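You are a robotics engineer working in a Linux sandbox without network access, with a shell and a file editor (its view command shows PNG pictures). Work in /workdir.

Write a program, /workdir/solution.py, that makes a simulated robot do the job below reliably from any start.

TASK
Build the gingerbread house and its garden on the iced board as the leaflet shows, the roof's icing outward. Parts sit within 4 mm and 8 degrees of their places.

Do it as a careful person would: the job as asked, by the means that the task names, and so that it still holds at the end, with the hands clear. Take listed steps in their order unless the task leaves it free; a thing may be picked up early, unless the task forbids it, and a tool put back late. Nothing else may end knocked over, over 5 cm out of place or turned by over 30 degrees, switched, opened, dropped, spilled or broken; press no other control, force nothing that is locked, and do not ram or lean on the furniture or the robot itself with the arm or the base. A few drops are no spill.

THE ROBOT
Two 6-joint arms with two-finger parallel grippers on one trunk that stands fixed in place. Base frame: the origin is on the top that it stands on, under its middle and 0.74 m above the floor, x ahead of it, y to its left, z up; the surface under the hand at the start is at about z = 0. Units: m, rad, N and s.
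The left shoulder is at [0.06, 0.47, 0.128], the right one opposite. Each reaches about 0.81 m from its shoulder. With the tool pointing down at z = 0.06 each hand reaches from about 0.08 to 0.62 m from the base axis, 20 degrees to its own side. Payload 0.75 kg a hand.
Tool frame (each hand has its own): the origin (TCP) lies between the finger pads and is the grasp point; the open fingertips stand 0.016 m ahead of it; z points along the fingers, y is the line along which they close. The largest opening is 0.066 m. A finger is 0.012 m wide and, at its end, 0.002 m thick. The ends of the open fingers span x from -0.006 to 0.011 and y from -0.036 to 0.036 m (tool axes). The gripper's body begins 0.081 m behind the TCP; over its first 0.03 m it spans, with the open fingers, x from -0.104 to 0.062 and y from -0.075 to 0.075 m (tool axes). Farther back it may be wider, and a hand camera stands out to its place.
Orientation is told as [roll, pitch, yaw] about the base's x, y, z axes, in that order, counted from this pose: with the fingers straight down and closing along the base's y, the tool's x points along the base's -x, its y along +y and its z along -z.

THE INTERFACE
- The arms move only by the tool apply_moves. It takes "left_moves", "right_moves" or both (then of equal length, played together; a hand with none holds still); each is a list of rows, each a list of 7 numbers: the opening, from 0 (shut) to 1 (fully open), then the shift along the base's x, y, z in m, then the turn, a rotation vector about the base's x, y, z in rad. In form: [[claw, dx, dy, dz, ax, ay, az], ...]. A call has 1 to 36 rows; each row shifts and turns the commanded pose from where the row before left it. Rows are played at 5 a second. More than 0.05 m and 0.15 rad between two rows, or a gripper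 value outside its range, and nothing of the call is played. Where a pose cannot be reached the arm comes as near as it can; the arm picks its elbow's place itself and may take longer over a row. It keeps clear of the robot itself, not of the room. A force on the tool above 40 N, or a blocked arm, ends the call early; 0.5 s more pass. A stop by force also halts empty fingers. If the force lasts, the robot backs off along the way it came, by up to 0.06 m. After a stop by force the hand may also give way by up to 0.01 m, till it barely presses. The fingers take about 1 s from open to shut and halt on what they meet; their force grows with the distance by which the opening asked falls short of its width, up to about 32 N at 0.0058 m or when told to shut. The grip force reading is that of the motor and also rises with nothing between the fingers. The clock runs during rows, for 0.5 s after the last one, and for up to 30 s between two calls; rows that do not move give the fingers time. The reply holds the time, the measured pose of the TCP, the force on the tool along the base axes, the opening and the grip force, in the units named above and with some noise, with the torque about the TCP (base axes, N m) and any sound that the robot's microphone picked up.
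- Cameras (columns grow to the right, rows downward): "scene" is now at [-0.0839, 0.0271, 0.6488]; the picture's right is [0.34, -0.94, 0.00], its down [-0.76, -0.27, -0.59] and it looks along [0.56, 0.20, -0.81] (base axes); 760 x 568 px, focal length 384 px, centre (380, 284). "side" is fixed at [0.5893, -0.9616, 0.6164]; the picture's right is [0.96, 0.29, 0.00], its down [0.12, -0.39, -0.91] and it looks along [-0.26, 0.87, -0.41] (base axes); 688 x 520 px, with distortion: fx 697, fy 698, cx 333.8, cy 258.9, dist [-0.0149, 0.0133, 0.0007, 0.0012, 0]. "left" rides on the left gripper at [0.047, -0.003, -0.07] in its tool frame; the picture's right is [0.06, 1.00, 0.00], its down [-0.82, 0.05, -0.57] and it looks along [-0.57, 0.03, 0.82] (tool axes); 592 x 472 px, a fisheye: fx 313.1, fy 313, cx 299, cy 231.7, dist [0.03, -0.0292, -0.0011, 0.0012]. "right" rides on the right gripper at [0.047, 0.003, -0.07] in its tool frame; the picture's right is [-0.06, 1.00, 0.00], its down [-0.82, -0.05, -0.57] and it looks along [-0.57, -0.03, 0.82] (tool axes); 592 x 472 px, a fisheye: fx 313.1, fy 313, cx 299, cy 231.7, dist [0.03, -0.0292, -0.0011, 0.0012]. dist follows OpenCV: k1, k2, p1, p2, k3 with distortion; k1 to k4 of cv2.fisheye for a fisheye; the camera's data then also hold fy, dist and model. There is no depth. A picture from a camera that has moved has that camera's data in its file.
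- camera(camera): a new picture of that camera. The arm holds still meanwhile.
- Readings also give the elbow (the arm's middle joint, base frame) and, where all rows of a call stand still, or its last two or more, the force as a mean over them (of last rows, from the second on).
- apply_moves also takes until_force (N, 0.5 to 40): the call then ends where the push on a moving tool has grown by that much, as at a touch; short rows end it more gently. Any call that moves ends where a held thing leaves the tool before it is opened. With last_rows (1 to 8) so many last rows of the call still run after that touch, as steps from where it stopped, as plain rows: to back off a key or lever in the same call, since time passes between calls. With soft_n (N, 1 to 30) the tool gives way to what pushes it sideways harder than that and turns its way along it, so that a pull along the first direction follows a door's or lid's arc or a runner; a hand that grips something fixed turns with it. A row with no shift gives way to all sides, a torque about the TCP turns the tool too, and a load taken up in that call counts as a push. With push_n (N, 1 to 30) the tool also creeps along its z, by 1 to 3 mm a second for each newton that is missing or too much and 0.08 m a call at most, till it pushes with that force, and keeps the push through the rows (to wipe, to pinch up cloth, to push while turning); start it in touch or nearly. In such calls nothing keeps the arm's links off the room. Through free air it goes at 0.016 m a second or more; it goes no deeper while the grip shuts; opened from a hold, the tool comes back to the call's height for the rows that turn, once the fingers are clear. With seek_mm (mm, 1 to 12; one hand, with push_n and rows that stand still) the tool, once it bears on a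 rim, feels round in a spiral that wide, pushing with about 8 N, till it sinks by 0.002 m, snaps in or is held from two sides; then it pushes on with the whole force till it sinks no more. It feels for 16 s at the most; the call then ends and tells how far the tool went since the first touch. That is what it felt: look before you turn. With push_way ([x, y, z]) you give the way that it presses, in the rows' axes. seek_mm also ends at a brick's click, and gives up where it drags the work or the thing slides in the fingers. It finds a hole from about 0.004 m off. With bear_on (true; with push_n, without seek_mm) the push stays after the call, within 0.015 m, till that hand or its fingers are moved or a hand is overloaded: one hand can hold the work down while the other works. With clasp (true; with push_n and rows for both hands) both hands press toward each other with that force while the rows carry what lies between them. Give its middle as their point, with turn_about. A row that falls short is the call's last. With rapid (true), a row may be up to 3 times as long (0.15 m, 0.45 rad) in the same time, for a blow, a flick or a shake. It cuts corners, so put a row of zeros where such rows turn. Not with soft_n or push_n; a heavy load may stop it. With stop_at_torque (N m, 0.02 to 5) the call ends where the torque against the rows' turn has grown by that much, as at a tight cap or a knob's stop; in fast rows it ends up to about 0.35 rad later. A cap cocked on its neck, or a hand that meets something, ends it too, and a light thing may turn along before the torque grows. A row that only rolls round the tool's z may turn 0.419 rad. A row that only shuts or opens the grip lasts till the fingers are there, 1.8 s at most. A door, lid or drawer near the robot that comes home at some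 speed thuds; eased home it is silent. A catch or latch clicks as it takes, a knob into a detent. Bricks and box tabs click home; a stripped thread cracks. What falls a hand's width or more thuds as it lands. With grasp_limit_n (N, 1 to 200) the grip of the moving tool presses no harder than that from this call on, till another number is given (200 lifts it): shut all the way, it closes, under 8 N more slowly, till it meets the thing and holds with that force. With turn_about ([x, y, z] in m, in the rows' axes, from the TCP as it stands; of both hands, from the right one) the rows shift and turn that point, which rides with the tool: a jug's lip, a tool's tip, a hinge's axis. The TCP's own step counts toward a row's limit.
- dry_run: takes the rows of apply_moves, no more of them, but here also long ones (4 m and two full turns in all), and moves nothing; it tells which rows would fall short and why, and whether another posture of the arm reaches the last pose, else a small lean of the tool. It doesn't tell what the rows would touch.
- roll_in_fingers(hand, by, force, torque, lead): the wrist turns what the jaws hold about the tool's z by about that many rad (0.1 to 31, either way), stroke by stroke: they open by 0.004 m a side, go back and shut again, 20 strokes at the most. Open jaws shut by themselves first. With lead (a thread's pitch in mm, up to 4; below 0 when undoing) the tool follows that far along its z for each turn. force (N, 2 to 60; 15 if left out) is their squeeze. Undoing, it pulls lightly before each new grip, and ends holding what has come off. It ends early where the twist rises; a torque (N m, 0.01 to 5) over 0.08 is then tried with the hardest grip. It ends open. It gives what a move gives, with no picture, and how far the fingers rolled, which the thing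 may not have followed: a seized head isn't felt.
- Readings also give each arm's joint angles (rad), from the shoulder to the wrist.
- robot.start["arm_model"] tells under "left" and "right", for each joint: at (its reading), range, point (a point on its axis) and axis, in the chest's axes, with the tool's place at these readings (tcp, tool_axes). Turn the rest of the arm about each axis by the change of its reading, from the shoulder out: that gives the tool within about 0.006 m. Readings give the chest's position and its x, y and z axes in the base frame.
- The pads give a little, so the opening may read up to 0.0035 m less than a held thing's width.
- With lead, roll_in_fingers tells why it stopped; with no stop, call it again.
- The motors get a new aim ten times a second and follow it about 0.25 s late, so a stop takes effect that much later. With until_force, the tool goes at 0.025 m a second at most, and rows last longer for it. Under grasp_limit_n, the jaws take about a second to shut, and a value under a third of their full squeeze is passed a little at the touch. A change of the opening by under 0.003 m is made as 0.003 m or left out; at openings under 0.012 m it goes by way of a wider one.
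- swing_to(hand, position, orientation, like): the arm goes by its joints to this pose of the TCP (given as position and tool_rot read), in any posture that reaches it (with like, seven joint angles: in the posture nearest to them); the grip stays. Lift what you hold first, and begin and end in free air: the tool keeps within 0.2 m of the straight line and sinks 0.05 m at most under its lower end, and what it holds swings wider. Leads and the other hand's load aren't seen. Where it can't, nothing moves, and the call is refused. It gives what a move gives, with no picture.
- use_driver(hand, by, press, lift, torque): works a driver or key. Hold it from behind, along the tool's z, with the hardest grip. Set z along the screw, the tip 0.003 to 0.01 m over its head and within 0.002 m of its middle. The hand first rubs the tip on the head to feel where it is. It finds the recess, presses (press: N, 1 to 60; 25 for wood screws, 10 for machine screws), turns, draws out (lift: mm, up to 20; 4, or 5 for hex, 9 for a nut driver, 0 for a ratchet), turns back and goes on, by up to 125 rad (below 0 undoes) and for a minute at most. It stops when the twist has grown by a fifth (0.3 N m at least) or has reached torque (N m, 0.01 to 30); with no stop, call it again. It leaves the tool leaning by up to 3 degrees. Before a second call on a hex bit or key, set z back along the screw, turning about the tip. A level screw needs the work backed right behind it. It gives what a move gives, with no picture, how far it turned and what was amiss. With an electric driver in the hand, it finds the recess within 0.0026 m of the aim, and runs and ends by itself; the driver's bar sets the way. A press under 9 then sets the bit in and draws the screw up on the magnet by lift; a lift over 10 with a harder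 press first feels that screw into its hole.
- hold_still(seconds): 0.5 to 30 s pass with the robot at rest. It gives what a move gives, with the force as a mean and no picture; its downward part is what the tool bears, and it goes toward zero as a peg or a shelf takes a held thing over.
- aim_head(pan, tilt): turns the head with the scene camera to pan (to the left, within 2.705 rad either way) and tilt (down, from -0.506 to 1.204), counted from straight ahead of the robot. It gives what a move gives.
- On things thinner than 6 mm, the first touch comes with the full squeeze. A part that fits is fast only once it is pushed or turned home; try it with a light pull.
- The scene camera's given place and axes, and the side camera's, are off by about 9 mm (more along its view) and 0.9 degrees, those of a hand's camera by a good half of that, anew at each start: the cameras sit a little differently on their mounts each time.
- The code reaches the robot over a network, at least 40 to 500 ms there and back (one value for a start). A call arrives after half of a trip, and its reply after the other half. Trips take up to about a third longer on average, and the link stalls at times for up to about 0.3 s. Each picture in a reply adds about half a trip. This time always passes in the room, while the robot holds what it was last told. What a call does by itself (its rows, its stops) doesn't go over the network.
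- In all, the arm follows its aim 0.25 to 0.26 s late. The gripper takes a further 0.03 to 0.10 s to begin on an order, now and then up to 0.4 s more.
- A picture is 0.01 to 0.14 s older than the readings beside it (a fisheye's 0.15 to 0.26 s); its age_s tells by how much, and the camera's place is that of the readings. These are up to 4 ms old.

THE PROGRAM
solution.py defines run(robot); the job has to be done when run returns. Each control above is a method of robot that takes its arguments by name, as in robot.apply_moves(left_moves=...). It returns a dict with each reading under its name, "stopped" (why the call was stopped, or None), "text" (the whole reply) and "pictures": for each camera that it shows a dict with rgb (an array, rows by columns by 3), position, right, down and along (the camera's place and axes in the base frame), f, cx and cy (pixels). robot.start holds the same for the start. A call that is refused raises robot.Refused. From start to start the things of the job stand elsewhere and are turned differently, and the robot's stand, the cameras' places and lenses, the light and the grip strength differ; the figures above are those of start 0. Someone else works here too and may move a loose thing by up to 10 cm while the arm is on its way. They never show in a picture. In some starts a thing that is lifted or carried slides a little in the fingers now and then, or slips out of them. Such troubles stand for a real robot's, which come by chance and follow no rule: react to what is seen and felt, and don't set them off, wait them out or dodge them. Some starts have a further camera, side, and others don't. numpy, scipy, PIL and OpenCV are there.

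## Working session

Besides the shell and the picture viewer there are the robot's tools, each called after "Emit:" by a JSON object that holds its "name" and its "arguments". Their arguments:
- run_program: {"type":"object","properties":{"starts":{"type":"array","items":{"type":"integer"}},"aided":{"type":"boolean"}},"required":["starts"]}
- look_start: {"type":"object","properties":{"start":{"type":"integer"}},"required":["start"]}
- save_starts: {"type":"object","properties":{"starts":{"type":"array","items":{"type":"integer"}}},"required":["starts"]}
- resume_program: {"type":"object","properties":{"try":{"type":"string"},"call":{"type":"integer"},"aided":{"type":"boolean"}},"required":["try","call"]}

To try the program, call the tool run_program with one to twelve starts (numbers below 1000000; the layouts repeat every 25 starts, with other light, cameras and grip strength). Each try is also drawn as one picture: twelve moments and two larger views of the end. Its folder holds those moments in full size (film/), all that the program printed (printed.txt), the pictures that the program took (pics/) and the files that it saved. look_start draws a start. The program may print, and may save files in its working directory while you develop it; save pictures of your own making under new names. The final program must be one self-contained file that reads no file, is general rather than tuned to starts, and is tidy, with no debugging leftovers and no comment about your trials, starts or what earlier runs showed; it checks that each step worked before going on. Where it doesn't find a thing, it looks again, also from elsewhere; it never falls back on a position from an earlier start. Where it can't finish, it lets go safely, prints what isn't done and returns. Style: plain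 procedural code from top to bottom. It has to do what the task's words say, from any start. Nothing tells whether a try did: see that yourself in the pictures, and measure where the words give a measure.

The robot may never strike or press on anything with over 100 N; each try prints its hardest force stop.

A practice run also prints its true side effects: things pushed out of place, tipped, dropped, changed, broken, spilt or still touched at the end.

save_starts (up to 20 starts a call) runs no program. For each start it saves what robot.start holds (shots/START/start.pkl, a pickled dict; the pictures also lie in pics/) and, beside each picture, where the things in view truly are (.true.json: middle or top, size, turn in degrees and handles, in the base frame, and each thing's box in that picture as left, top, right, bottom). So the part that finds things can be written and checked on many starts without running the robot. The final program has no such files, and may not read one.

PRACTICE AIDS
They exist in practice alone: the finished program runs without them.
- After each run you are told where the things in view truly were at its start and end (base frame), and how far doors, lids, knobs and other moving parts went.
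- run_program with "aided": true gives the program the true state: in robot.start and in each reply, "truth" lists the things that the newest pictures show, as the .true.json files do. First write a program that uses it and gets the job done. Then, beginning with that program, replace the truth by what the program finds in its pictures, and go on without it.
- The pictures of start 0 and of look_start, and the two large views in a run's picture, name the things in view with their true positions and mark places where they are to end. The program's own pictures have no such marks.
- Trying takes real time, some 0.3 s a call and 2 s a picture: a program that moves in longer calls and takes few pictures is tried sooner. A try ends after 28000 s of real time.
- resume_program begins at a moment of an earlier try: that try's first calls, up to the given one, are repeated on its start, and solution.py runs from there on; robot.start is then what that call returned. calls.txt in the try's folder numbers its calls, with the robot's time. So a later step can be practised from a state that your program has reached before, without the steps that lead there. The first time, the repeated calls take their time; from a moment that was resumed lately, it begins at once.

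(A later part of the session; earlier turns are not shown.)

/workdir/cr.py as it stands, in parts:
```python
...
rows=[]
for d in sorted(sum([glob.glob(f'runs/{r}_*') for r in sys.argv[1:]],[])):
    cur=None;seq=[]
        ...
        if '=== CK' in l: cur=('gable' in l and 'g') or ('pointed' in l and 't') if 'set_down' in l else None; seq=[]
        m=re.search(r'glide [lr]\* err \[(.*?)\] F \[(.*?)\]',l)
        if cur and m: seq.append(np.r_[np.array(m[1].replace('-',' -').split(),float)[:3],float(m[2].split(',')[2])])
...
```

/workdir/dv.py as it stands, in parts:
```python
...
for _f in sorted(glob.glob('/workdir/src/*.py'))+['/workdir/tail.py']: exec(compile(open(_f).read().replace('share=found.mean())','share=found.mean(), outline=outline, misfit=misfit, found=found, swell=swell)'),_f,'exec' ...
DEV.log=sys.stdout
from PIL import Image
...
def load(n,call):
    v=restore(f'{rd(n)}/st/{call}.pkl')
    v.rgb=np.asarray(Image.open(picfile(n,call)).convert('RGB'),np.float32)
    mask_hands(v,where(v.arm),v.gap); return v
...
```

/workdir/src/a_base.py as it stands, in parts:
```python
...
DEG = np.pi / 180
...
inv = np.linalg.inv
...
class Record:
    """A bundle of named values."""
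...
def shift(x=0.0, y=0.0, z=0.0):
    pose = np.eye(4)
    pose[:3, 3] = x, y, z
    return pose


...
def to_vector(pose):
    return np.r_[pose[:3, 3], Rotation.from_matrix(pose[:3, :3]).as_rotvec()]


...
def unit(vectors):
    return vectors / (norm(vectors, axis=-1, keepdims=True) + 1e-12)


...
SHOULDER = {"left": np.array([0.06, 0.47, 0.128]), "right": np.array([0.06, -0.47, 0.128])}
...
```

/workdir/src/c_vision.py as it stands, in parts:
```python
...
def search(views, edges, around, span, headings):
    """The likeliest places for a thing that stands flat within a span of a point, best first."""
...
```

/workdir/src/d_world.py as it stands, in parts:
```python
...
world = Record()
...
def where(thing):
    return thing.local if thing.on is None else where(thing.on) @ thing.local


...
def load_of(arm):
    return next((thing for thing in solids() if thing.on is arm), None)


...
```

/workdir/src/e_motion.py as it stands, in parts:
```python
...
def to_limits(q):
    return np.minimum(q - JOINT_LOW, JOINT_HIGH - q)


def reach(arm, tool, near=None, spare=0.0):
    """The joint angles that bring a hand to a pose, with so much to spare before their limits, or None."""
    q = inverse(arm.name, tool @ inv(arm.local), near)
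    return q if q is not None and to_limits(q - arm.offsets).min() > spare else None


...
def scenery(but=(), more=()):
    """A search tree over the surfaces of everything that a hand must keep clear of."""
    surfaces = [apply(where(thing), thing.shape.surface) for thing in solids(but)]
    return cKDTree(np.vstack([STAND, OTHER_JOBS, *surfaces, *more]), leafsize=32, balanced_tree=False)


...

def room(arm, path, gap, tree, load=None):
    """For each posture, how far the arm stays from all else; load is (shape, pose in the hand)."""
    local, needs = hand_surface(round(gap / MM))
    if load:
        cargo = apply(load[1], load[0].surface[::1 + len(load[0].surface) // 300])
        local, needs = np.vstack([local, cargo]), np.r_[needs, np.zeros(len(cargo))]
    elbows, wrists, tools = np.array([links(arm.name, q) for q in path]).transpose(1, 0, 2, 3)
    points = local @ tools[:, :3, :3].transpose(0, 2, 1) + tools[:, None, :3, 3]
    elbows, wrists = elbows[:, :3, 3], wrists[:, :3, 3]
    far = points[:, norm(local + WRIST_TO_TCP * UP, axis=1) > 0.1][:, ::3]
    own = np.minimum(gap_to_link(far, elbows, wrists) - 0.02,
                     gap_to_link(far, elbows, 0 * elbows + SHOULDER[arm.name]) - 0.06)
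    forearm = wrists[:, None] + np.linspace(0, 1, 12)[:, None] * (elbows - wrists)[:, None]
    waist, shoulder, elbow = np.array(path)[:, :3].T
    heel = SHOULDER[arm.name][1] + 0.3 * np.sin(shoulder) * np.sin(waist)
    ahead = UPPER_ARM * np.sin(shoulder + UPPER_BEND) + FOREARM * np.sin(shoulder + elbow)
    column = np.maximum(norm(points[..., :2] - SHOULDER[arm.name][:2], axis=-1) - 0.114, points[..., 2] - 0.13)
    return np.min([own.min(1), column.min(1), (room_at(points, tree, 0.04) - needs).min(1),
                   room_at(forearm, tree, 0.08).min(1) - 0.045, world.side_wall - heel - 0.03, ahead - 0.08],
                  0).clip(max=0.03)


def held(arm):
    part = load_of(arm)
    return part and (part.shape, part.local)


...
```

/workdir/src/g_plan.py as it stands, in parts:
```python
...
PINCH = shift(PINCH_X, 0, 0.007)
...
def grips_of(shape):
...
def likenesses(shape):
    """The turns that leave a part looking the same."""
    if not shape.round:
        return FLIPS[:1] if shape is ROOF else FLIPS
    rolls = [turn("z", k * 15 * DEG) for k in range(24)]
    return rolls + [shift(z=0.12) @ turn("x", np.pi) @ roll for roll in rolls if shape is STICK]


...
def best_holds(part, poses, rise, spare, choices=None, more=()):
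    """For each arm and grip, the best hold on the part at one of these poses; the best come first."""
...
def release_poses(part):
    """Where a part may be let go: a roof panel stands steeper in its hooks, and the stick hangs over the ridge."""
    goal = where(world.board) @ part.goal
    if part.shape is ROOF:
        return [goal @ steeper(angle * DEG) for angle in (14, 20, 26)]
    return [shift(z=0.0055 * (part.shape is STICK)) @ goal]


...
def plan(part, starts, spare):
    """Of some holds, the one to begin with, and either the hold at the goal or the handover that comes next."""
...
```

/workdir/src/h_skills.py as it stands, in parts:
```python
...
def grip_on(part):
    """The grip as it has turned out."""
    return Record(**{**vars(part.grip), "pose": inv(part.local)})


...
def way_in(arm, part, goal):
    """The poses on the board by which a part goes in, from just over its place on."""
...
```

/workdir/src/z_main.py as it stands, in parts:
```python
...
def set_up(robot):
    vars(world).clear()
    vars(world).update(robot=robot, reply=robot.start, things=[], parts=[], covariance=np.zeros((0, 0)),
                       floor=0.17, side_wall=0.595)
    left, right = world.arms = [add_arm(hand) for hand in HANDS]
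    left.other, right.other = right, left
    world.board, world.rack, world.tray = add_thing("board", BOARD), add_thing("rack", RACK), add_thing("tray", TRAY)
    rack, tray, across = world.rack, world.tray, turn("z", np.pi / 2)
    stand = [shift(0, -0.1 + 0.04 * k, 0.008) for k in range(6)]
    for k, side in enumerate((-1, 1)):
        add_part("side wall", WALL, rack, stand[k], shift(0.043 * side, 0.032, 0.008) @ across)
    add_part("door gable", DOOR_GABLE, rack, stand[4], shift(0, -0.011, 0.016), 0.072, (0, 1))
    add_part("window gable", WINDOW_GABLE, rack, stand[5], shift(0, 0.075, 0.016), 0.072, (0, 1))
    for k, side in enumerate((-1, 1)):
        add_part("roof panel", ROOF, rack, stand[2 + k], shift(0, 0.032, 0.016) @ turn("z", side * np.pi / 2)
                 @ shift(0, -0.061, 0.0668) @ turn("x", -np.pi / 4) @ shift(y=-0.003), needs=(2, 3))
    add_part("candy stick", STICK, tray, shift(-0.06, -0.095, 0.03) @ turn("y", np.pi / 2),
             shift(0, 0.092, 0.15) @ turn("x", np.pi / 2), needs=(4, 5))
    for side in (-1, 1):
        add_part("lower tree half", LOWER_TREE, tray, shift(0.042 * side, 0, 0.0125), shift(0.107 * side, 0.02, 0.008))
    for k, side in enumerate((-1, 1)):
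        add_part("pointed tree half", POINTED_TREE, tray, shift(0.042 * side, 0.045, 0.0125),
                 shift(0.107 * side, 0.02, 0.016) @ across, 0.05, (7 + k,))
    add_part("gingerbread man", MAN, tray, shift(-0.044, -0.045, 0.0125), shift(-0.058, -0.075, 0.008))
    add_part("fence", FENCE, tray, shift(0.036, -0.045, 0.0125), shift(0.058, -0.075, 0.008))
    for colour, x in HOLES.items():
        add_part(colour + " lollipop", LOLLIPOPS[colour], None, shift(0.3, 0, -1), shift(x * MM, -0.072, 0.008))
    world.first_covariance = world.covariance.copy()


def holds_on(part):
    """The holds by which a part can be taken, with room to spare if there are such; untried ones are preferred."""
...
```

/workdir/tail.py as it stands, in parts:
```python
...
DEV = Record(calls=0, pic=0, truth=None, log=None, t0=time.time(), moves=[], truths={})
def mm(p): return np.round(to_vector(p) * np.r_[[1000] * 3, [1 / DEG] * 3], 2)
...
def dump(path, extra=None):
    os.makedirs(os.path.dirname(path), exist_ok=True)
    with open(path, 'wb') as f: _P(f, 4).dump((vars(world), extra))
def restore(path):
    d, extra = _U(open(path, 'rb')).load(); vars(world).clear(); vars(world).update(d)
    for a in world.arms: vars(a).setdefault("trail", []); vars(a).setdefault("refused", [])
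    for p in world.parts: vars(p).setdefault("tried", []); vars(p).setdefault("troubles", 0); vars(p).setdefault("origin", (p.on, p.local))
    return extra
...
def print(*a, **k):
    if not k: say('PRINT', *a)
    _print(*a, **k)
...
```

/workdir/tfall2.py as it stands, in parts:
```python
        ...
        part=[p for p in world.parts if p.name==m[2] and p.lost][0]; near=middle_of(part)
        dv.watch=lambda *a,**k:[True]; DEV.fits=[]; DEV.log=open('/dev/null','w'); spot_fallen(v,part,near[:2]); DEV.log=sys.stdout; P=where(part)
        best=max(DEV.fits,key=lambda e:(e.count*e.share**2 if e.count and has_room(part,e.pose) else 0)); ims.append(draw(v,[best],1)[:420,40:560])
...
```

```bash
cd /workdir && grep -n "=== CK\|PRINT" runs/030_start7306/log.txt | sed -n 28,46p | cut -c1-150; cat tp.py; awk '/=== CK 323 /,/=== CK 470 /' runs/030_start7919/log.txt | grep "glide l\*\|INSERT\|CK" | cut -c1-130
```

```text
720:[497] === CK 497 set_down gingerbread man left q [-0.5  0.   2.1 -0.1  1.2  2.7] t 1416
749:[519] PRINT fence: no way was found to bring it to its place
750:[519] PRINT fence: no way was found to bring it to its place
751:[519] PRINT fence: no way was found to bring it to its place
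752:[519] PRINT fence: no way was found to bring it to its place
753:[519] PRINT fence: no way was found to bring it to its place
754:[519] PRINT fence: no way was found to bring it to its place
755:[519] PRINT fence: no way was found to bring it to its place
756:[519] PRINT fence: no way was found to bring it to its place
757:[519] PRINT fence: no way was found to bring it to its place
758:[519] PRINT fence: no way was found to bring it to its place
759:[519] === CK 519 take yellow lollipop right grip [ -3.4   0.   31.9 142.8   0.  109.6] cost 0.8 t 1552
769:[530] === CK 530 hand_over yellow lollipop grip [  0.    0.   57.  178.5   0.   23.5] t 1593
783:[550] === CK 550 set_down yellow lollipop left q [-1.4 -0.3  2.5  0.1  1.2  0.4] t 1657
809:[569] === CK 569 take red lollipop left grip [-3.5  0.  31.   0.  90.   0. ] cost 0.7 t 1717
820:[582] === CK 582 hand_over red lollipop grip [ 0.  0. 57.  0. 60.  0.] t 1751
837:[604] === CK 604 hand_over red lollipop grip [  0.   0.  57.   0. 180.   0.] t 1808
853:[625] === CK 625 set_down red lollipop left q [-0.5  0.1  2.  -0.   1.  -0.5] t 1863
998:[674] PRINT Not done: fence
from dv import *
import time
T=pickle.load(open('truth.pkl','rb'))
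def layout(n):
    set_up(Fake(n)); world.floor=0; world.side_wall={6:.692,8:.692,11:.692,16:.746,12:.592}.get(n,.644)
    t=T[n]
    def g(name): return [shift(*x['centre'][:2])@turn('z',x['yaw']*DEG) for x in t if name in x['name']]
    put(world.board,None,g('board')[0],NUDGE); put(world.rack,None,g('door')[0]@shift(y=-.06),NUDGE); put(world.tray,None,g('stick')[0]@shift(y=.095),NUDGE)
    for p,x in zip(world.parts[-2:],[x for x in t if x['name']=='lollipop']):
        a=(x['yaw']-90)*DEG; way=unit(np.r_[np.cos(a),np.sin(a),.09])
        put(p,None,from_axes(UP,way,np.array(x['centre'])-.034*way),NUDGE)
    add_thing('leaflet',LEAFLET,None,shift(.49,.16)@turn('z',-np.pi/2)); add_thing('leaflet',LEAFLET,None,shift(.55,-.33)@turn('z',-np.pi/2))
    for a in world.arms: note_joints(a,a.home)
if __name__=='__main__':
  for n in map(int,sys.argv[1:]):
    layout(n); out=[]; t0=time.time()
    for part in world.parts:
        if world.parts.index(part)<int(os.environ.get('FROM',0)): put(part,world.board,part.goal,IN_SLOT); continue
        try:
            starts=best_holds(part,[where(part)],.035,.08); s=''
            if not starts: starts=best_holds(part,[where(part)],.035,.02); s='~'
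            while True:
                a,b,h=plan(part,starts,.12 if s in '~' else .02); s+=a.arm.name[0].upper()
                if b: s+=f'{a.cost:.0f}{b.cost:.0f}'; break
                starts=[Record(arm=a.arm.other,grip=Record(**{**vars(h.grip),'pose':h.grip.pose@PINCH@from_vector(RANDOM.normal(0,(.001,0,.001,0,.02,0)))@inv(PINCH)}),cost=0)]
                if len(s)>4: s+='loop'; break
        except Trouble as e: s='X%d/%d'%(len(starts),len(best_holds(part,release_poses(part),part.entry+.02,.12)))
        out.append(s); put(part,world.board,part.goal,IN_SLOT)
    print(n,mm(where(world.board))[[0,1,5]],' '.join(out),f'{time.time()-t0:.0f}s',flush=True)
[323] === CK 323 set_down lower tree half left q [-0.3  0.2  2.1 -0.7  0.8 -1.5] t 924
[342]    glide l* err [ 0.8  0.   2.9  0.1 -0.1  0. ] F [-3.0, 1.3, 7.9]
[343]    glide l* err [ 0.2 -3.5  3.3 -0.4  0.3  0.6] F [8.6, -2.8, 0.0]
[344]    glide l* err [ 1.6 -3.8  5.4 -0.7  0.3  0.3] F [-9.8, 5.8, 10.5]
[345]    glide l* err [-0.6 -4.8  7.2 -0.7  0.5  0.6] F [-3.7, 1.1, 9.0]
[346]    glide l* err [-1.9 -5.2  9.4 -1.   0.8  0.6] F [-0.9, 1.2, 15.7]
[347] INSERT lower tree half False [-1.9 -5.2  9.4 -1.   0.8  0.6]
[361]    glide l* err [ 0.4 -0.2  2.5 -0.   0.3  0.4] F [0.1, 0.7, 8.3]
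[362]    glide l* err [ 0.4 -4.2  2.8 -0.8  0.3  0.3] F [9.0, -4.3, 2.4]
[363]    glide l* err [ 3.4 -3.3  4.8 -0.6  0.3  0.6] F [-7.9, 5.0, 6.8]
[364]    glide l* err [ 0.6 -3.9  6.7 -0.9  0.6  0.4] F [-0.1, 1.2, 11.6]
[365]    glide l* err [-0.8 -4.9  9.  -1.1  0.8  0.5] F [-2.1, 1.7, 17.4]
[366] INSERT lower tree half False [-0.8 -4.9  9.  -1.1  0.8  0.5]
[382]    glide l* err [-1.9 -2.   3.1 -0.4  0.3  0.2] F [-10.2, 6.0, 8.4]
[383]    glide l* err [-2.7 -6.5  3.6 -0.9  0.5  0.5] F [6.4, -2.9, -0.9]
[384]    glide l* err [-1.2 -6.4  5.9 -0.8  0.4  0.4] F [-4.9, 3.5, 6.5]
[385]    glide l* err [-3.4 -6.2  7.4 -0.8  0.9  0.6] F [-2.7, 2.0, 13.4]
[386]    glide l* err [-4.4 -6.3  9.4 -0.8  0.8  0.8] F [-2.8, 2.0, 16.5]
[387] INSERT lower tree half False [-3.8 -6.4  9.5 -0.8 -0.5  0.8]
[401]    glide l* err [ 0.9 -2.7  3.2 -0.5  0.2  0.3] F [-0.2, 0.1, 7.5]
[402]    glide l* err [ 0.8 -6.   3.3 -0.7  0.5  0.4] F [9.0, -2.7, 0.2]
[403]    glide l* err [ 3.3 -4.9  5.2 -0.6  0.2  0.5] F [-7.1, 6.5, 11.2]
[404]    glide l* err [ 0.  -4.7  7.  -0.9  0.5  0.3] F [0.6, 0.5, 11.0]
[405]    glide l* err [-3.1 -6.7  9.3 -1.1  1.   0.3] F [0.6, 0.6, 15.7]
[406] INSERT lower tree half False [-3.  -6.9  9.7 -1.3  0.2  0.3]
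[420]    glide l* err [ 1.  -1.8  2.6 -0.1  0.4  0.5] F [0.2, 0.6, 8.9]
[421]    glide l* err [ 1.4 -4.8  2.9 -0.7  0.2  0.5] F [7.4, -1.7, -0.5]
[422]    glide l* err [ 3.4 -4.3  4.9 -0.3  0.2  0.3] F [-9.5, 5.2, 11.5]
[423]    glide l* err [-0.7 -5.9  7.3 -1.2  0.9  0.5] F [-1.6, 1.3, 13.1]
[424]    glide l* err [-3.2 -4.3  9.6 -1.3  0.8  0.3] F [-1.0, -1.2, 14.1]
[425] INSERT lower tree half False [-3.1 -4.5  9.2 -1.5  0.3  0.2]
[438]    glide l* err [ 0.6 -0.8  2.7 -0.2  0.2  0.6] F [-3.8, 2.3, 6.0]
[439]    glide l* err [ 0.1 -5.2  3.1 -0.1  0.5  0.8] F [2.3, 1.1, 10.9]
[440]    glide l* err [ 0.1 -1.5  5.5 -0.5  0.5  0.1] F [-8.5, 4.6, 6.3]
[441]    glide l* err [-3.  -0.3  6.9 -0.4  0.6  0.2] F [-3.8, 1.5, 12.0]
[442]    glide l* err [-2.6 -2.2  9.  -0.7  0.7  0.2] F [2.1, -0.3, 12.9]
[443] INSERT lower tree half False [-2.1 -2.3  9.3 -0.8 -0.2  0.2]
[448] === CK 448 set_down lower tree half left q [-0.3  0.2  2.1 -0.8  0.8 -1.3] t 1344
[461]    glide l* err [-0.2  0.5  2.7 -0.1  0.2  0.1] F [1.0, 0.1, 8.4]
[462]    glide l* err [-0.4  2.2  0.2  0.  -0.1  0.1] F [-8.8, 1.7, 1.7]
[463]    glide l* err [ 1.   0.3 -0.1  0.1 -0.1  0.1] F [9.7, -2.6, -3.1]
[464]    glide l* err [ 0.3 -0.2  0.4 -0.4 -0.2  0.1] F [8.2, -3.4, -2.7]
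[465]    glide l* err [-0.5 -0.5  1.4 -0.3 -0.1  0.2] F [-0.3, -0.5, 4.7]
[466] INSERT lower tree half True [-0.5 -0.5  1.4 -0.3 -0.1  0.2]
[470] === CK 470 take lower tree half right grip [   1.     0.    31.8   -0.  -165.    -0. ] cost 0.8 t 1410
```

```bash
cd /workdir && cat > rk.py <<'E'
from dv import *
import re
DEV.log=open('/dev/null','w')
out=[]
for d in sorted(sum([glob.glob(f'runs/{r}_*') for r in sys.argv[1:]],[])):
    cases=[];cur=None
    for l in open(d+'/log.txt'):
        if '=== CK' in l:
            cur=None
            if 'set_down' in l and any(w in l for w in('side wall','lower','man','fence')): cur=dict(ck=int(l.split()[3]),tries=[],seq=[]); cases.append(cur)
        m=re.search(r'glide [lr]\* err \[(.*?)\] F \[(.*?)\]',l)
        if cur and m: cur['seq'].append(np.r_[np.array(m[1].replace('-',' -').split(),float)[:3],float(m[2].split(',')[2])])
        if cur and 'INSERT' in l: cur['tries'].append(('True' in l,cur['seq'])); cur['seq']=[]
    for c in cases:
        if not c['tries']: continue
        restore(f"{d}/ck/{c['ck']}.pkl"); arm=[a for a in world.arms if load_of(a)][0]; part=load_of(arm)
        try: _,hold,_=plan(part,[Record(arm=arm,grip=grip_on(part),cost=0)],.02)
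        except Trouble: continue
        if not hold: continue
        goal=inv(where(world.board))@hold.pose; way=way_in(arm,part,goal)
        r=to_vector(inv(goal)@way[0]); lean,cock=-r[3]/DEG,r[4]/DEG
        outw=inv(hold.pose)[:3,:3]@unit((hold.pose[:3,3]-SHOULDER[arm.name])*(1,1,0))
        out.append((d[5:],part.name,arm.name,cock,lean,outw,c['tries']))
pickle.dump(out,open(f'rk_{sys.argv[1]}.pkl','wb'))
E
(python3 rk.py 023 029 & python3 rk.py 030; wait); python3 - <<'E'
import pickle,numpy as np
o=pickle.load(open('/workdir/rk_023.pkl','rb'))+pickle.load(open('/workdir/rk_030.pkl','rb'))
print(len(o))
for name,f in (('y out',lambda a,b:b>.3),('y neutral',lambda a,b:abs(b)<=.3),('y in',lambda a,b:b<-.3)):
  for n2,g in (('x out',lambda a,b:a>.3),('x neutral',lambda a,b:abs(a)<=.3),('x in',lambda a,b:a<-.3)):
    r=[x for x in o if f(np.sign(x[3])*x[5][0],np.sign(x[4])*x[5][1]) and g(np.sign(x[3])*x[5][0],np.sign(x[4])*x[5][1])]
    print(name,n2,len(r),'first try failed',sum(not x[6][0][0] for x in r),'fails',sum(not t[0] for x in r for t in x[6]))
for x in o:
    if not x[6][0][0]:
        s=np.r_[np.sign(x[3]),np.sign(x[4]),1,1]
        print(x[0],x[1][:5],x[2][0],round(x[3]),round(x[4]),(x[5][:2]*s[:2]).round(1),len(x[6]),*[(e*s)[:3].round(1) for e in x[6][0][1]])
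E
```

```text
215
y out x out 78 first try failed 3 fails 3
y out x neutral 11 first try failed 0 fails 0
y out x in 42 first try failed 1 fails 1
y neutral x out 0 first try failed 0 fails 0
y neutral x neutral 0 first try failed 0 fails 0
y neutral x in 4 first try failed 1 fails 3
y in x out 53 first try failed 26 fails 46
y in x neutral 2 first try failed 0 fails 0
y in x in 25 first try failed 5 fails 11
023_start1614 side  l -7 8 [0.6 0.8] 2 [0.6 0.5 1.8] [ 1.1 -1.4  0.8] [0.6 1.4 5. ] [2.9 0.3 6.5] [0.7 1.1 5. ]
023_start244 fence r 7 8 [ 0.9 -0.4] 3 [ 0.7 -0.7  3. ] [-0.1 -4.3  3.2] [ 0.6 -2.4  5.8] [ 2.2 -1.9  7. ] [ 4.6 -2.7  9.5]
023_start346 side  l 7 -8 [0.7 0.7] 2 [2.8 1.5 2.1] [ 3.4 -2.1  1.3] [0.9 0.8 3.8] [3.4 2.  5.4] [5.1 3.  7.8]
023_start346 ginge l 7 -8 [ 0.8 -0.6] 4 [0.5 0.1 1.5] [ 0.8 -3.6  2. ] [ 2.3 -3.   4.5] [ 4.3 -3.5  6.1] [ 6.4 -4.8  8. ]
023_start346 fence l 7 8 [-0.9 -0.4] 3 [0.1 0.3 1.4] [ 0.3 -3.8  1.8] [-3.5 -1.2  3.9] [-2.8 -0.5  5.3] [-1.7 -0.5  7.7]
023_start649 lower l -7 8 [ 0.6 -0.8] 2 [-0.1 -0.7  1.9] [ 0.7 -4.6  2.3] [-1.  -4.6  4.1] [ 1.4 -4.7  6. ] [ 3.6 -5.6  8. ]
023_start649 ginge l 7 -8 [ 0.9 -0.5] 2 [ 0.8 -0.1  1.6] [ 1.5 -3.8  1.6] [ 5.  -1.4  3.7] [ 5.8 -1.6  5.6] [ 5.2 -1.6  7.9]
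029_start5100 ginge l 7 -8 [-0.9  0.5] 2 [-0.  -0.2  1.4] [-1.2 -2.8  1.4] [-4.2 -1.5  3.6] [-3.2 -0.7  5.4] [-2.6 -0.8  7.6]
029_start5226 side  l 7 -8 [0.6 0.8] 2 [0.6 0.5 1.8] [ 2.3 -0.3  2.9] [-1.1  1.4  3.9] [0.6 2.  5.3] [2.1 3.8 7.3]
029_start5226 lower l 7 8 [-0.6 -0.8] 3 [-1.3 -0.2  2.4] [-0.9 -4.   2.7] [-5.2 -2.1  4.6] [-4.9 -2.4  6.5] [-4.5 -2.6  8.8]
029_start5226 fence r 7 8 [ 0.9 -0.4] 5 [ 1.1 -0.2  2.5] [ 1.6 -4.3  2.9] [ 1.6 -2.   5.4] [ 3.5 -1.4  7. ] [ 4.3 -1.6  9.9]
029_start5352 side  l 7 -8 [-0.6 -0.8] 4 [-0.9 -0.7  1.7] [-1.1 -1.9  2.2] [-5.8 -0.5  3.5] [-5.8 -0.6  5. ] [-4.6 -0.9  7.7]
029_start5352 lower l -7 8 [ 0.6 -0.8] 2 [ 0.9 -3.7  5.7] [ 0.5 -8.1  5.2] [-2.9 -6.5  7. ] [ 1.2 -6.9  9. ] [ 3.8 -7.4  9.8]
029_start5352 ginge l 7 -8 [ 0.9 -0.5] 2 [ 0.2 -0.6  1.5] [ 0.9 -4.4  1.9] [-0.3 -3.5  4.1] [ 1.8 -3.2  6. ] [ 4.3 -4.5  8.1]
029_start5478 ginge l 7 -8 [ 0.8 -0.6] 2 [-0.1 -0.9  1.4] [ 0.2 -5.   2. ] [-1.  -3.9  4.1] [ 1.7 -3.5  6. ] [ 4.2 -4.7  7.7]
029_start5604 lower l -7 -8 [ 0.6 -0.8] 4 [-0.7  0.2  1.9] [-0.3 -2.7  2.3] [-0.2 -2.7  4.5] [ 2.8 -3.5  6.2] [ 4.3 -4.8  8.1]
029_start5733 lower l -7 8 [ 0.5 -0.9] 3 [-0.8 -1.7  2.4] [-1.  -3.4  2.9] [-3.4 -3.2  4.7] [-1.1 -4.2  6.7] [-0.  -5.3  8.8]
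029_start5733 lower r -7 -8 [ 0.9 -0.4] 2 [ 0.5 -0.2  2.7] [-0.7 -3.4  3. ] [-0.7 -2.3  5.3] [ 0.9 -1.7  7. ] [ 3.  -2.1  9. ]
029_start5733 fence l 7 8 [-0.8 -0.6] 2 [-0.1 -0.6  1.5] [ 0.2 -4.2  1.4] [-3.  -1.1  3.5] [-1.8 -1.3  5.6] [-1.1 -1.7  8. ]
029_start5859 lower l -7 8 [ 0.6 -0.8] 5 [ 0.2 -0.7  2.1] [-0.2 -3.1  2.8] [-2.  -3.3  4.3] [ 1.  -4.5  6.5] [ 2.6 -5.3  8.6]
029_start6112 lower l 7 8 [ 0.4 -0.9] 2 [ 0.2 -3.5  1.8] [-0.6 -5.5  2.1] [-3.3 -4.7  4.3] [-1.3 -5.1  6.5] [-0.2 -6.4  9. ]
029_start6240 ginge l 7 -8 [ 0.8 -0.6] 2 [-0.9 -1.2  1.4] [-0.4 -1.3  1.8] [ 0.5 -2.8  4. ] [ 1.3 -2.6  5.8] [ 3.5 -3.6  8.1]
029_start6240 fence r 7 8 [ 0.9 -0.4] 2 [ 0.8 -1.4  1.8] [ 0.1 -4.5  2.2] [-0.6 -2.8  4.5] [ 1.6 -2.3  6.5] [ 3.6 -3.   8.4]
029_start6495 ginge l 7 -8 [-0.8 -0.6] 4 [-0.6 -0.3  0.4] [-0.6 -3.6  1.1] [-4.5 -1.6  3. ] [-3.4 -1.1  5.1] [-3.1 -1.8  7. ]
029_start6495 fence l 7 8 [ 0.7 -0.7] 2 [ 0.6 -1.4  2.1] [ 0.8 -3.8  2.7] [-0.7 -3.4  4.5] [ 1.9 -3.8  6.3] [ 3.6 -4.8  8.4]
030_start7009 fence r 7 8 [ 0.9 -0.3] 2 [ 0.3 -0.5  1.9] [ 1.3 -2.   1.2] [ 0.3 -0.2  3.6] [ 1.4 -0.1  4.7] [ 2.3 -0.7  6.2] [ 2.3 -1.5 12. ]
030_start7117 ginge l 7 -8 [ 0.9 -0.5] 2 [-0.9 -1.6  1. ] [-0.3 -4.7  1.8] [-1.6 -3.5  3.8] [ 1.1 -4.   5.9] [ 3.5 -5.4  7.8]
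030_start7117 fence r 7 8 [ 1.  -0.3] 3 [ 3.5 -0.3  3.4] [ 4.  -1.7  2.5] [ 3.8 -0.3  5.4] [ 5.6 -0.4  6.4] [ 7.  -1.4  9.7]
030_start7205 ginge l 7 -8 [ 0.9 -0.4] 3 [ 1.  -0.6  1. ] [ 1.3 -3.9  1.1] [ 1.3 -2.8  3.9] [ 3.9 -2.9  5.6] [ 6.1 -3.9  7.6]
030_start7205 fence r 7 8 [ 0.9 -0.4] 2 [-0.4 -0.8  2.2] [ 0.6 -5.3  2.4] [ 0.4 -3.6  5.1] [ 1.6 -3.   6.4] [ 3.7 -3.2  8.7]
030_start7407 lower l -7 -8 [ 0.5 -0.9] 2 [-0.2 -2.4  2. ] [-0.1 -5.   2.5] [-2.6 -5.   4.4] [-0.9 -5.7  6.3] [ 0.8 -7.   8.7]
030_start7613 lower r -7 -8 [-1.   0.2] 4 [-0.9  0.2  2.7] [-1.8 -3.8  2.9] [-4.1 -1.2  5.4] [-3.5 -0.3  7.4] [-3.5  0.1  9.3]
030_start7818 lower l 7 8 [ 0.7 -0.7] 3 [ 0.3 -1.4  1.6] [ 1.6 -3.8  2.4] [-0.2 -3.   4.1] [ 1.8 -3.5  5.7] [ 3.9 -4.6  7.8]
030_start7919 lower l -7 8 [ 0.6 -0.8] 6 [-0.8  0.   2.9] [-0.2 -3.5  3.3] [-1.6 -3.8  5.4] [ 0.6 -4.8  7.2] [ 1.9 -5.2  9.4]
030_start7919 ginge l 7 -8 [ 0.8 -0.6] 2 [-0.4 -0.8  2.7] [ 0.  -5.4  2.8] [ 2.  -3.7  6. ] [ 3.1 -3.8  7.2] [ 5.3 -4.5  9. ]
030_start8021 ginge l 7 -8 [ 0.8 -0.6] 2 [-0.5 -0.8  1.2] [ 0.2 -4.2  1.4] [ 1.  -4.4  4. ] [ 2.8 -4.2  5.9] [ 5.  -6.3  7.8]
```

```bash
cd /workdir && cat > t9.py <<'E'
from dv import *
import time
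restore('runs/030_start7306/ck/519.pkl'); part=world.parts[12]
print(mm(where(world.board)),mm(where(world.tray)),world.side_wall,[a.offsets/DEG for a in world.arms], part.on.name)
starts=holds_on(part); print('starts',len(starts),[(s.arm.name[0],round(s.cost,1)) for s in starts][:40])
poses,rise=release_poses(part),part.entry+.02
for sp in (.12,.048,.02,0.0):
    ends=best_holds(part,poses,rise,sp); print(sp,len(ends),[(e.arm.name[0],mm(e.grip.pose@PINCH)[[0,2,4]].tolist(),round(e.cost,1)) for e in ends[:6]])
tree=scenery([part])
for g in grips_of(part.shape):
  for like in likenesses(part.shape):
    arm=world.arms[0]; tool=poses[0]@like@g.pose; q=reach(arm,tool,None,-1)
    if q is not None and tool[2,2]<.2 and to_limits(q).min()>-.05: print(mm(g.pose@PINCH)[[0,2]],np.round(tool[:3,2],2),np.round(q,2),'lim',round(to_limits(q-arm.offsets).min(),2),'room',round(room(arm,[q],g.gap,tree)[0]*1000,1))
E
python3 t9.py | cut -c1-260 | head -70
```

```text
[0] PRINT [ 242.6  241.9    0.3   -0.    -0.1 -179.1] [273.3 -99.1   0.4  -0.   -0.  -78.4] 0.6900064366395613 [array([-1.7,  0.2, -0.2,  3.5, -1.2, -3.5]), array([-1.2, -0.4,  0.3,  2.5,  0.8, -0.3])] tray
[ 242.6  241.9    0.3   -0.    -0.1 -179.1] [273.3 -99.1   0.4  -0.   -0.  -78.4] 0.6900064366395613 [array([-1.7,  0.2, -0.2,  3.5, -1.2, -3.5]), array([-1.2, -0.4,  0.3,  2.5,  0.8, -0.3])] tray
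[0] PRINT starts 124 [('r', np.float64(0.3)), ('r', np.float64(0.3)), ('r', np.float64(0.4)), ('r', np.float64(0.4)), ('r', np.float64(0.4)), ('r', np.float64(0.4)), ('r', np.float64(0.5)), ('r', np.float64(0.5)), ('r', np.float64(0.6)), ('r', np.float64(0.6))
starts 124 [('r', np.float64(0.3)), ('r', np.float64(0.3)), ('r', np.float64(0.4)), ('r', np.float64(0.4)), ('r', np.float64(0.4)), ('r', np.float64(0.4)), ('r', np.float64(0.5)), ('r', np.float64(0.5)), ('r', np.float64(0.6)), ('r', np.float64(0.6)), ('r', np
[0] PRINT 0.12 0 []
0.12 0 []
[0] PRINT 0.048 0 []
0.048 0 []
[0] PRINT 0.02 1 [('l', [19.87, 31.27, 0.0], np.float64(8.4))]
0.02 1 [('l', [19.87, 31.27, 0.0], np.float64(8.4))]
[0] PRINT 0.0 7 [('l', [19.87, 31.27, 0.0], np.float64(8.4)), ('l', [-19.13, 31.27, 180.0], np.float64(12.5)), ('l', [-12.63, 29.27, 0.0], np.float64(18.5)), ('l', [5.1, 28.75, 165.0], np.float64(32.5)), ('l', [-3.83, 30.68, -0.0], np.float64(35.0)), ('l', [-1
0.0 7 [('l', [19.87, 31.27, 0.0], np.float64(8.4)), ('l', [-19.13, 31.27, 180.0], np.float64(12.5)), ('l', [-12.63, 29.27, 0.0], np.float64(18.5)), ('l', [5.1, 28.75, 165.0], np.float64(32.5)), ('l', [-3.83, 30.68, -0.0], np.float64(35.0)), ('l', [-10.11, 32.3
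[0] PRINT [-19.6  27.8] [-1. -0.  0.] [-0.4  0.7  1.9 -0.5  2.   2.9] lim -0.03 room -27.8
[-19.6  27.8] [-1. -0.  0.] [-0.4  0.7  1.9 -0.5  2.   2.9] lim -0.03 room -27.8
[0] PRINT [-19.6  27.8] [-1. -0.  0.] [-0.4  0.8  1.9 -0.5  2.  -0.2] lim 0.15 room -80.4
[-19.6  27.8] [-1. -0.  0.] [-0.4  0.8  1.9 -0.5  2.  -0.2] lim 0.15 room -80.4
[0] PRINT [-19.6  27.8] [ 1.  0. -0.] [-2.1  0.7  2.6  1.   1.5 -0.1] lim 0.37 room -80.3
[-19.6  27.8] [ 1.  0. -0.] [-2.1  0.7  2.6  1.   1.5 -0.1] lim 0.37 room -80.3
[0] PRINT [-19.6  21.3] [-1. -0.  0.] [-0.4  0.8  1.9 -0.5  2.   3. ] lim -0.04 room -34.3
[-19.6  21.3] [-1. -0.  0.] [-0.4  0.8  1.9 -0.5  2.   3. ] lim -0.04 room -34.3
[0] PRINT [-19.6  21.3] [-1. -0.  0.] [-0.4  0.8  1.9 -0.5  2.  -0.2] lim 0.16 room -86.9
[-19.6  21.3] [-1. -0.  0.] [-0.4  0.8  1.9 -0.5  2.  -0.2] lim 0.16 room -86.9
[0] PRINT [-19.6  21.3] [ 1.  0. -0.] [-2.1  0.7  2.6  1.   1.5 -0.1] lim 0.38 room -86.8
[-19.6  21.3] [ 1.  0. -0.] [-2.1  0.7  2.6  1.   1.5 -0.1] lim 0.38 room -86.8
[0] PRINT [-19.6  14.8] [-1. -0.  0.] [-0.4  0.8  1.9 -0.5  2.   3. ] lim -0.04 room -40.8
[-19.6  14.8] [-1. -0.  0.] [-0.4  0.8  1.9 -0.5  2.   3. ] lim -0.04 room -40.8
[0] PRINT [-19.6  14.8] [ 1.  0. -0.] [-2.1  0.7  2.6  1.   1.5  3. ] lim -0.11 room -40.7
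[-19.6  14.8] [ 1.  0. -0.] [-2.1  0.7  2.6  1.   1.5  3. ] lim -0.11 room -40.7
[0] PRINT [-19.6  14.8] [-1. -0.  0.] [-0.4  0.8  1.9 -0.5  1.9 -0.2] lim 0.17 room -93.4
[-19.6  14.8] [-1. -0.  0.] [-0.4  0.8  1.9 -0.5  1.9 -0.2] lim 0.17 room -93.4
[0] PRINT [-19.6  14.8] [ 1.  0. -0.] [-2.1  0.7  2.6  1.   1.5 -0.2] lim 0.38 room -93.3
[-19.6  14.8] [ 1.  0. -0.] [-2.1  0.7  2.6  1.   1.5 -0.2] lim 0.38 room -93.3
[0] PRINT [-19.6   8.3] [-1. -0.  0.] [-0.4  0.8  1.9 -0.5  2.   3. ] lim -0.05 room -47.3
[-19.6   8.3] [-1. -0.  0.] [-0.4  0.8  1.9 -0.5  2.   3. ] lim -0.05 room -47.3
[0] PRINT [-19.6   8.3] [ 1.  0. -0.] [-2.1  0.7  2.6  1.   1.5  3. ] lim -0.09 room -47.2
[-19.6   8.3] [ 1.  0. -0.] [-2.1  0.7  2.6  1.   1.5  3. ] lim -0.09 room -47.2
[0] PRINT [-19.6   8.3] [-1. -0.  0.] [-0.4  0.8  1.9 -0.5  1.9 -0.2] lim 0.19 room -99.9
[-19.6   8.3] [-1. -0.  0.] [-0.4  0.8  1.9 -0.5  1.9 -0.2] lim 0.19 room -99.9
[0] PRINT [-19.6   8.3] [ 1.  0. -0.] [-2.1  0.8  2.6  1.   1.4 -0.2] lim 0.38 room -99.8
[-19.6   8.3] [ 1.  0. -0.] [-2.1  0.8  2.6  1.   1.4 -0.2] lim 0.38 room -99.8
[0] PRINT [-17.3  32.7] [-1.  -0.  -0.3] [-0.4  0.6  2.  -0.4  1.8  2.9] lim 0.0 room -6.4
[-17.3  32.7] [-1.  -0.  -0.3] [-0.4  0.6  2.  -0.4  1.8  2.9] lim 0.0 room -6.4
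[0] PRINT [-17.3  32.7] [-1.  -0.  -0.3] [-0.4  0.6  2.  -0.4  1.8 -0.2] lim 0.31 room -45.2
[-17.3  32.7] [-1.  -0.  -0.3] [-0.4  0.6  2.  -0.4  1.8 -0.2] lim 0.31 room -45.2
[0] PRINT [-17.3  32.7] [ 1.   0.  -0.3] [-2.1  0.3  2.7  1.   1.4  0.1] lim 0.29 room -45.1
[-17.3  32.7] [ 1.   0.  -0.3] [-2.1  0.3  2.7  1.   1.4  0.1] lim 0.29 room -45.1
[0] PRINT [-20.9  27. ] [-1.  -0.  -0.3] [-0.4  0.6  2.  -0.4  1.8  2.9] lim -0.0 room -6.8
[-20.9  27. ] [-1.  -0.  -0.3] [-0.4  0.6  2.  -0.4  1.8  2.9] lim -0.0 room -6.8
[0] PRINT [-20.9  27. ] [-1.  -0.  -0.3] [-0.4  0.6  2.  -0.4  1.8 -0.2] lim 0.32 room -50.9
[-20.9  27. ] [-1.  -0.  -0.3] [-0.4  0.6  2.  -0.4  1.8 -0.2] lim 0.32 room -50.9
[0] PRINT [-20.9  27. ] [ 1.   0.  -0.3] [-2.1  0.4  2.7  1.   1.3  0.1] lim 0.3 room -50.8
[-20.9  27. ] [ 1.   0.  -0.3] [-2.1  0.4  2.7  1.   1.3  0.1] lim 0.3 room -50.8
[0] PRINT [-22.6  20.7] [-1.  -0.  -0.3] [-0.4  0.6  2.  -0.4  1.8  2.9] lim -0.01 room -12.2
[-22.6  20.7] [-1.  -0.  -0.3] [-0.4  0.6  2.  -0.4  1.8  2.9] lim -0.01 room -12.2
[0] PRINT [-22.6  20.7] [-1.  -0.  -0.3] [-0.4  0.6  2.  -0.4  1.8 -0.2] lim 0.33 room -57.2
[-22.6  20.7] [-1.  -0.  -0.3] [-0.4  0.6  2.  -0.4  1.8 -0.2] lim 0.33 room -57.2
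[0] PRINT [-22.6  20.7] [ 1.   0.  -0.3] [-2.1  0.4  2.7  1.   1.3  0. ] lim 0.31 room -57.1
[-22.6  20.7] [ 1.   0.  -0.3] [-2.1  0.4  2.7  1.   1.3  0. ] lim 0.31 room -57.1
[0] PRINT [-22.3  13.9] [-1.  -0.  -0.3] [-0.4  0.6  2.  -0.4  1.8  2.9] lim -0.02 room -19.0
[-22.3  13.9] [-1.  -0.  -0.3] [-0.4  0.6  2.  -0.4  1.8  2.9] lim -0.02 room -19.0
[0] PRINT [-22.3  13.9] [-1.  -0.  -0.3] [-0.4  0.7  2.  -0.4  1.8 -0.2] lim 0.34 room -64.0
[-22.3  13.9] [-1.  -0.  -0.3] [-0.4  0.7  2.  -0.4  1.8 -0.2] lim 0.34 room -64.0
[0] PRINT [-22.3  13.9] [ 1.   0.  -0.3] [-2.1  0.5  2.7  1.   1.3  0. ] lim 0.31 room -63.9
[-22.3  13.9] [ 1.   0.  -0.3] [-2.1  0.5  2.7  1.   1.3  0. ] lim 0.31 room -63.9
[0] PRINT [-20.1   6.6] [-1.  -0.  -0.3] [-0.4  0.6  2.  -0.4  1.8  2.9] lim -0.02 room -26.4
[-20.1   6.6] [-1.  -0.  -0.3] [-0.4  0.6  2.  -0.4  1.8  2.9] lim -0.02 room -26.4
[0] PRINT [-20.1   6.6] [-1.  -0.  -0.3] [-0.4  0.7  2.  -0.4  1.8 -0.2] lim 0.36 room -71.3
[-20.1   6.6] [-1.  -0.  -0.3] [-0.4  0.7  2.  -0.4  1.8 -0.2] lim 0.36 room -71.3
[0] PRINT [-20.1   6.6] [ 1.   0.  -0.3] [-2.1  0.5  2.7  1.   1.3 -0. ] lim 0.32 room -71.2
[-20.1   6.6] [ 1.   0.  -0.3] [-2.1  0.5  2.7  1.   1.3 -0. ] lim 0.32 room -71.2Traceback (most recent call last):
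  File "/workdir/t9.py", line 13, in <module>
    if q is not None and tool[2,2]<.2 and to_limits(q).min()>-.05: print(mm(g.pose@PINCH)[[0,2]],np.round(tool[:3,2],2),np.round(q,2),'lim',round(to_limits(q-arm.offsets).min(),2),'room',round(room(arm,[q],g.gap,tree)[0]*1000,1))
                                                                   ~~~~~^^^^^^^^^^^^^^^^^^^^^^^^^^^^^^^^^^^^^^^^^^^^^^^^^^^^^^^^^^^^^^^^^^^^^^^^^^^^^^^^^^^^^^^^^^^^^^^^^^^^^^^^^^^^^^^^^^^^^^^^^^^^^^^^^^^^^^^^^^^^^^^^^^^^^^^^^^^^^
  File "/workdir/tail.py", line 143, in print
    if not k: say('PRINT', *a)
              ~~~^^^^^^^^^^^^^
  File "/workdir/tail.py", line 10, in say
    print(f'[{DEV.calls}]', *a, file=DEV.log, flush=True)
    ~~~~~^^^^^^^^^^^^^^^^^^^^^^^^^^^^^^^^^^^^^^^^^^^^^^^^
  File "/workdir/tail.py", line 144, in print
    _print(*a, **k)
    ~~~~~~^^^^^^^^^
BrokenPipeError: [Errno 32] Broken pipe
Exception ignored on flushing sys.stdout:
BrokenPipeError: [Errno 32] Broken pipe
```

```bash
cd /workdir && sed -i 's/^DEV.log=sys.stdout/DEV.log=sys.stdout; print=_print/' dv.py && cat > t9.py <<'E'
from dv import *
import inspect as I
restore('runs/030_start7306/ck/519.pkl'); part=world.parts[12]
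src=open('src/e_motion.py').read(); src=src[src.index('def room(arm'):src.index('def held')].replace('def room(','def terms(').replace('return np.min([own','return np.array([own').replace('],\n                  0).clip(max=0.03)','])')
exec(src)
poses,rise=release_poses(part),part.entry+.02
tree=scenery([part]); rows=[]
for g in grips_of(part.shape):
  for like in likenesses(part.shape):
    arm=world.arms[0]; tool=poses[0]@like@g.pose; qs=[reach(arm,t,None,-1) for t in (tool,tool@g.back,shift(z=rise)@tool)]
    if all(q is not None for q in qs) and tool[2,2]<.2:
        t=terms(arm,qs,g.gap,tree).min(1); lim=np.min([to_limits(q-arm.offsets) for q in qs],0)
        rows.append((min(lim.min()/30,t.min()),mm(g.pose@PINCH)[[0,2]],(tool[:3,2]*10),qs[0],'lim',round(lim.min(),2),lim.argmin(),'own/col/scen/fore/heel/ahead',t*1000))
rows.sort(key=lambda r:-r[0])
for r in rows[:22]: print(*r[1:])
E
python3 t9.py; python3 - <<'E'
import pickle
s=pickle.load(open('/workdir/shots/0/start.pkl','rb'))
print([j['range'] for j in s['arm_model']['left']['joints']] if 'joints' in s['arm_model']['left'] else s['arm_model']['left'])
E
```

```text
[19.9 31.3] [ -0.  -0. -10.] [-1.  -0.4  2.6  0.   0.9 -1. ] lim 0.41 2 own/col/scen/fore/heel/ahead [ 57.    3.    0.5 105.8  86.1 108.9]
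[-19.1  31.3] [ -0.  -0. -10.] [-1.  -0.4  2.6  0.   0.9 -1. ] lim 0.41 2 own/col/scen/fore/heel/ahead [ 57.6   3.6   0.3 105.8  86.7 109.4]
[-12.6  29.3] [ -0.  -0. -10.] [-1.  -0.4  2.6 -0.   0.9  2.2] lim 0.4 2 own/col/scen/fore/heel/ahead [ 57.3   0.6   0.2 106.7  83.2 106.5]
[ 5.1 28.8] [ 2.6  0.  -9.7] [-1.1 -0.4  2.6  0.3  0.8 -1.3] lim 0.35 2 own/col/scen/fore/heel/ahead [55.1  2.2  0.1 85.1 57.3 90.1]
[-3.8 30.7] [ 2.6  0.  -9.7] [-1.1 -0.4  2.6  0.3  0.8 -1.3] lim 0.36 2 own/col/scen/fore/heel/ahead [54.6  4.   0.1 84.4 56.9 89.8]
[-10.1  32.4] [ 2.6  0.  -9.7] [-1.1 -0.4  2.7  0.3  0.8  1.8] lim 0.35 2 own/col/scen/fore/heel/ahead [51.5  1.2  0.  80.7 54.1 87.6]
[13.4 29.3] [ -0.  -0. -10.] [-1.  -0.4  2.6 -0.   0.9  2.2] lim 0.4 2 own/col/scen/fore/heel/ahead [ 56.8   0.    0.3 106.6  82.6 106.1]
[11.4 30.4] [ 2.6  0.  -9.7] [-1.1 -0.4  2.7  0.3  0.8  1.8] lim 0.34 2 own/col/scen/fore/heel/ahead [52.   0.6 -0.  81.8 55.6 88. ]
[-10.1  32.4] [ 2.6  0.  -9.7] [-1.1 -0.4  2.6  0.3  0.8 -1.3] lim 0.37 2 own/col/scen/fore/heel/ahead [59.3  5.9 -0.2 89.7 60.6 92.4]
[-2.2 30.9] [ 2.6  0.  -9.7] [-1.1 -0.4  2.6  0.3  0.8 -1.4] lim 0.35 2 own/col/scen/fore/heel/ahead [50.8 -0.3  0.1 77.9 51.4 87.4]
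[ 6.9 31.3] [ -0.  -0. -10.] [-0.9 -0.4  2.6 -0.   0.9  2.2] lim 0.41 2 own/col/scen/fore/heel/ahead [ 61.6   4.7  -0.6 106.4  87.9 109.7]
[ 3.  30.9] [ 2.6  0.  -9.7] [-1.1 -0.4  2.7  0.3  0.8 -1.4] lim 0.35 2 own/col/scen/fore/heel/ahead [50.3 -0.8  0.2 77.2 51.1 87.2]
[-6.1 31.3] [ -0.  -0. -10.] [-0.9 -0.4  2.6 -0.   0.9  2.2] lim 0.42 2 own/col/scen/fore/heel/ahead [ 62.2   5.3  -0.9 106.3  88.5 110.2]
[-12.6  29.3] [ -0.  -0. -10.] [-0.9 -0.3  2.6  0.   0.9 -0.9] lim 0.42 2 own/col/scen/fore/heel/ahead [ 62.4   8.4  -1.1 105.4  92.  113.1]
[-17.4  30.2] [ 2.6  0.  -9.7] [-1.1 -0.4  2.6  0.3  0.8  1.8] lim 0.35 2 own/col/scen/fore/heel/ahead [56.2  3.8 -1.2 87.8 60.1 90.4]
[11.4 30.4] [ 2.6  0.  -9.7] [-1.1 -0.4  2.6  0.3  0.8 -1.3] lim 0.37 2 own/col/scen/fore/heel/ahead [59.7  6.8 -1.2 90.6 62.1 92.9]
[13.4 29.3] [ -0.  -0. -10.] [-0.9 -0.3  2.6  0.   0.9 -0.9] lim 0.42 2 own/col/scen/fore/heel/ahead [ 61.8   7.8  -1.2 104.9  91.4 112.7]
[-17.4  30.2] [ 2.6  0.  -9.7] [-1.  -0.4  2.6  0.3  0.8 -1.3] lim 0.37 2 own/col/scen/fore/heel/ahead [64.  11.4 -1.3 91.2 66.8 95.6]
[ 6.9 31.3] [ -0.  -0. -10.] [-0.9 -0.3  2.6  0.   0.9 -0.9] lim 0.44 2 own/col/scen/fore/heel/ahead [ 66.7  12.7  -1.3 107.7  96.6 116.5]
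[-6.1 31.3] [ -0.  -0. -10.] [-0.9 -0.3  2.6 -0.   0.9  2.2] lim 0.44 2 own/col/scen/fore/heel/ahead [ 67.5  12.8  -1.3 109.7  98.4 117.5]
[-6.1 31.3] [ -0.  -0. -10.] [-0.9 -0.3  2.6  0.   0.9 -0.9] lim 0.44 2 own/col/scen/fore/heel/ahead [ 67.3  13.3  -1.4 108.1  97.2 117. ]
[18.7 28.2] [ 2.6  0.  -9.7] [-1.  -0.4  2.6  0.3  0.8 -1.3] lim 0.37 2 own/col/scen/fore/heel/ahead [64.6 12.4 -1.4 91.2 67.3 95.9]
{'at': [0.53564, -0.04468, 0.0, 1.67272, 0.0, 1.52926, 0.53215], 'range': [[-3.05433, 3.05433], [-1.81514, 1.22173], [0.0, 0.0], [0.03491, 3.10669], [-3.05433, 3.05433], [-1.8326, 2.19911], [-3.05433, 3.05433]], 'point': [[0.06, 0.47, -0.048], [0.06, 0.47, 0.0], [0.06, 0.47, 0.0], [0.0996, 0.4465, 0.3024], [0.2713, 0.3446, 0.291], [0.3572, 0.2936, 0.2852], [0.3558, 0.2944, 0.1805]], 'axis': [[0.0, 0.0, -1.0], [0.5105, 0.8599, 0.0], [0.0, 0.0, 0.0], [0.5105, 0.8599, 0.0], [-0.8585, 0.5096, 0.0572], [0.5105, 0.8599, -0.0001], [0.0136, -0.008, 0.9999]], 'slides': [False, False, False, False, False, False, False], 'tcp': [0.3545, 0.2952, 0.0855], 'tool_axes': [[-0.9999, 0.0027, 0.0128], [0.0028, 1.0, 0.0079], [-0.0128, 0.008, -0.9999]]}
```

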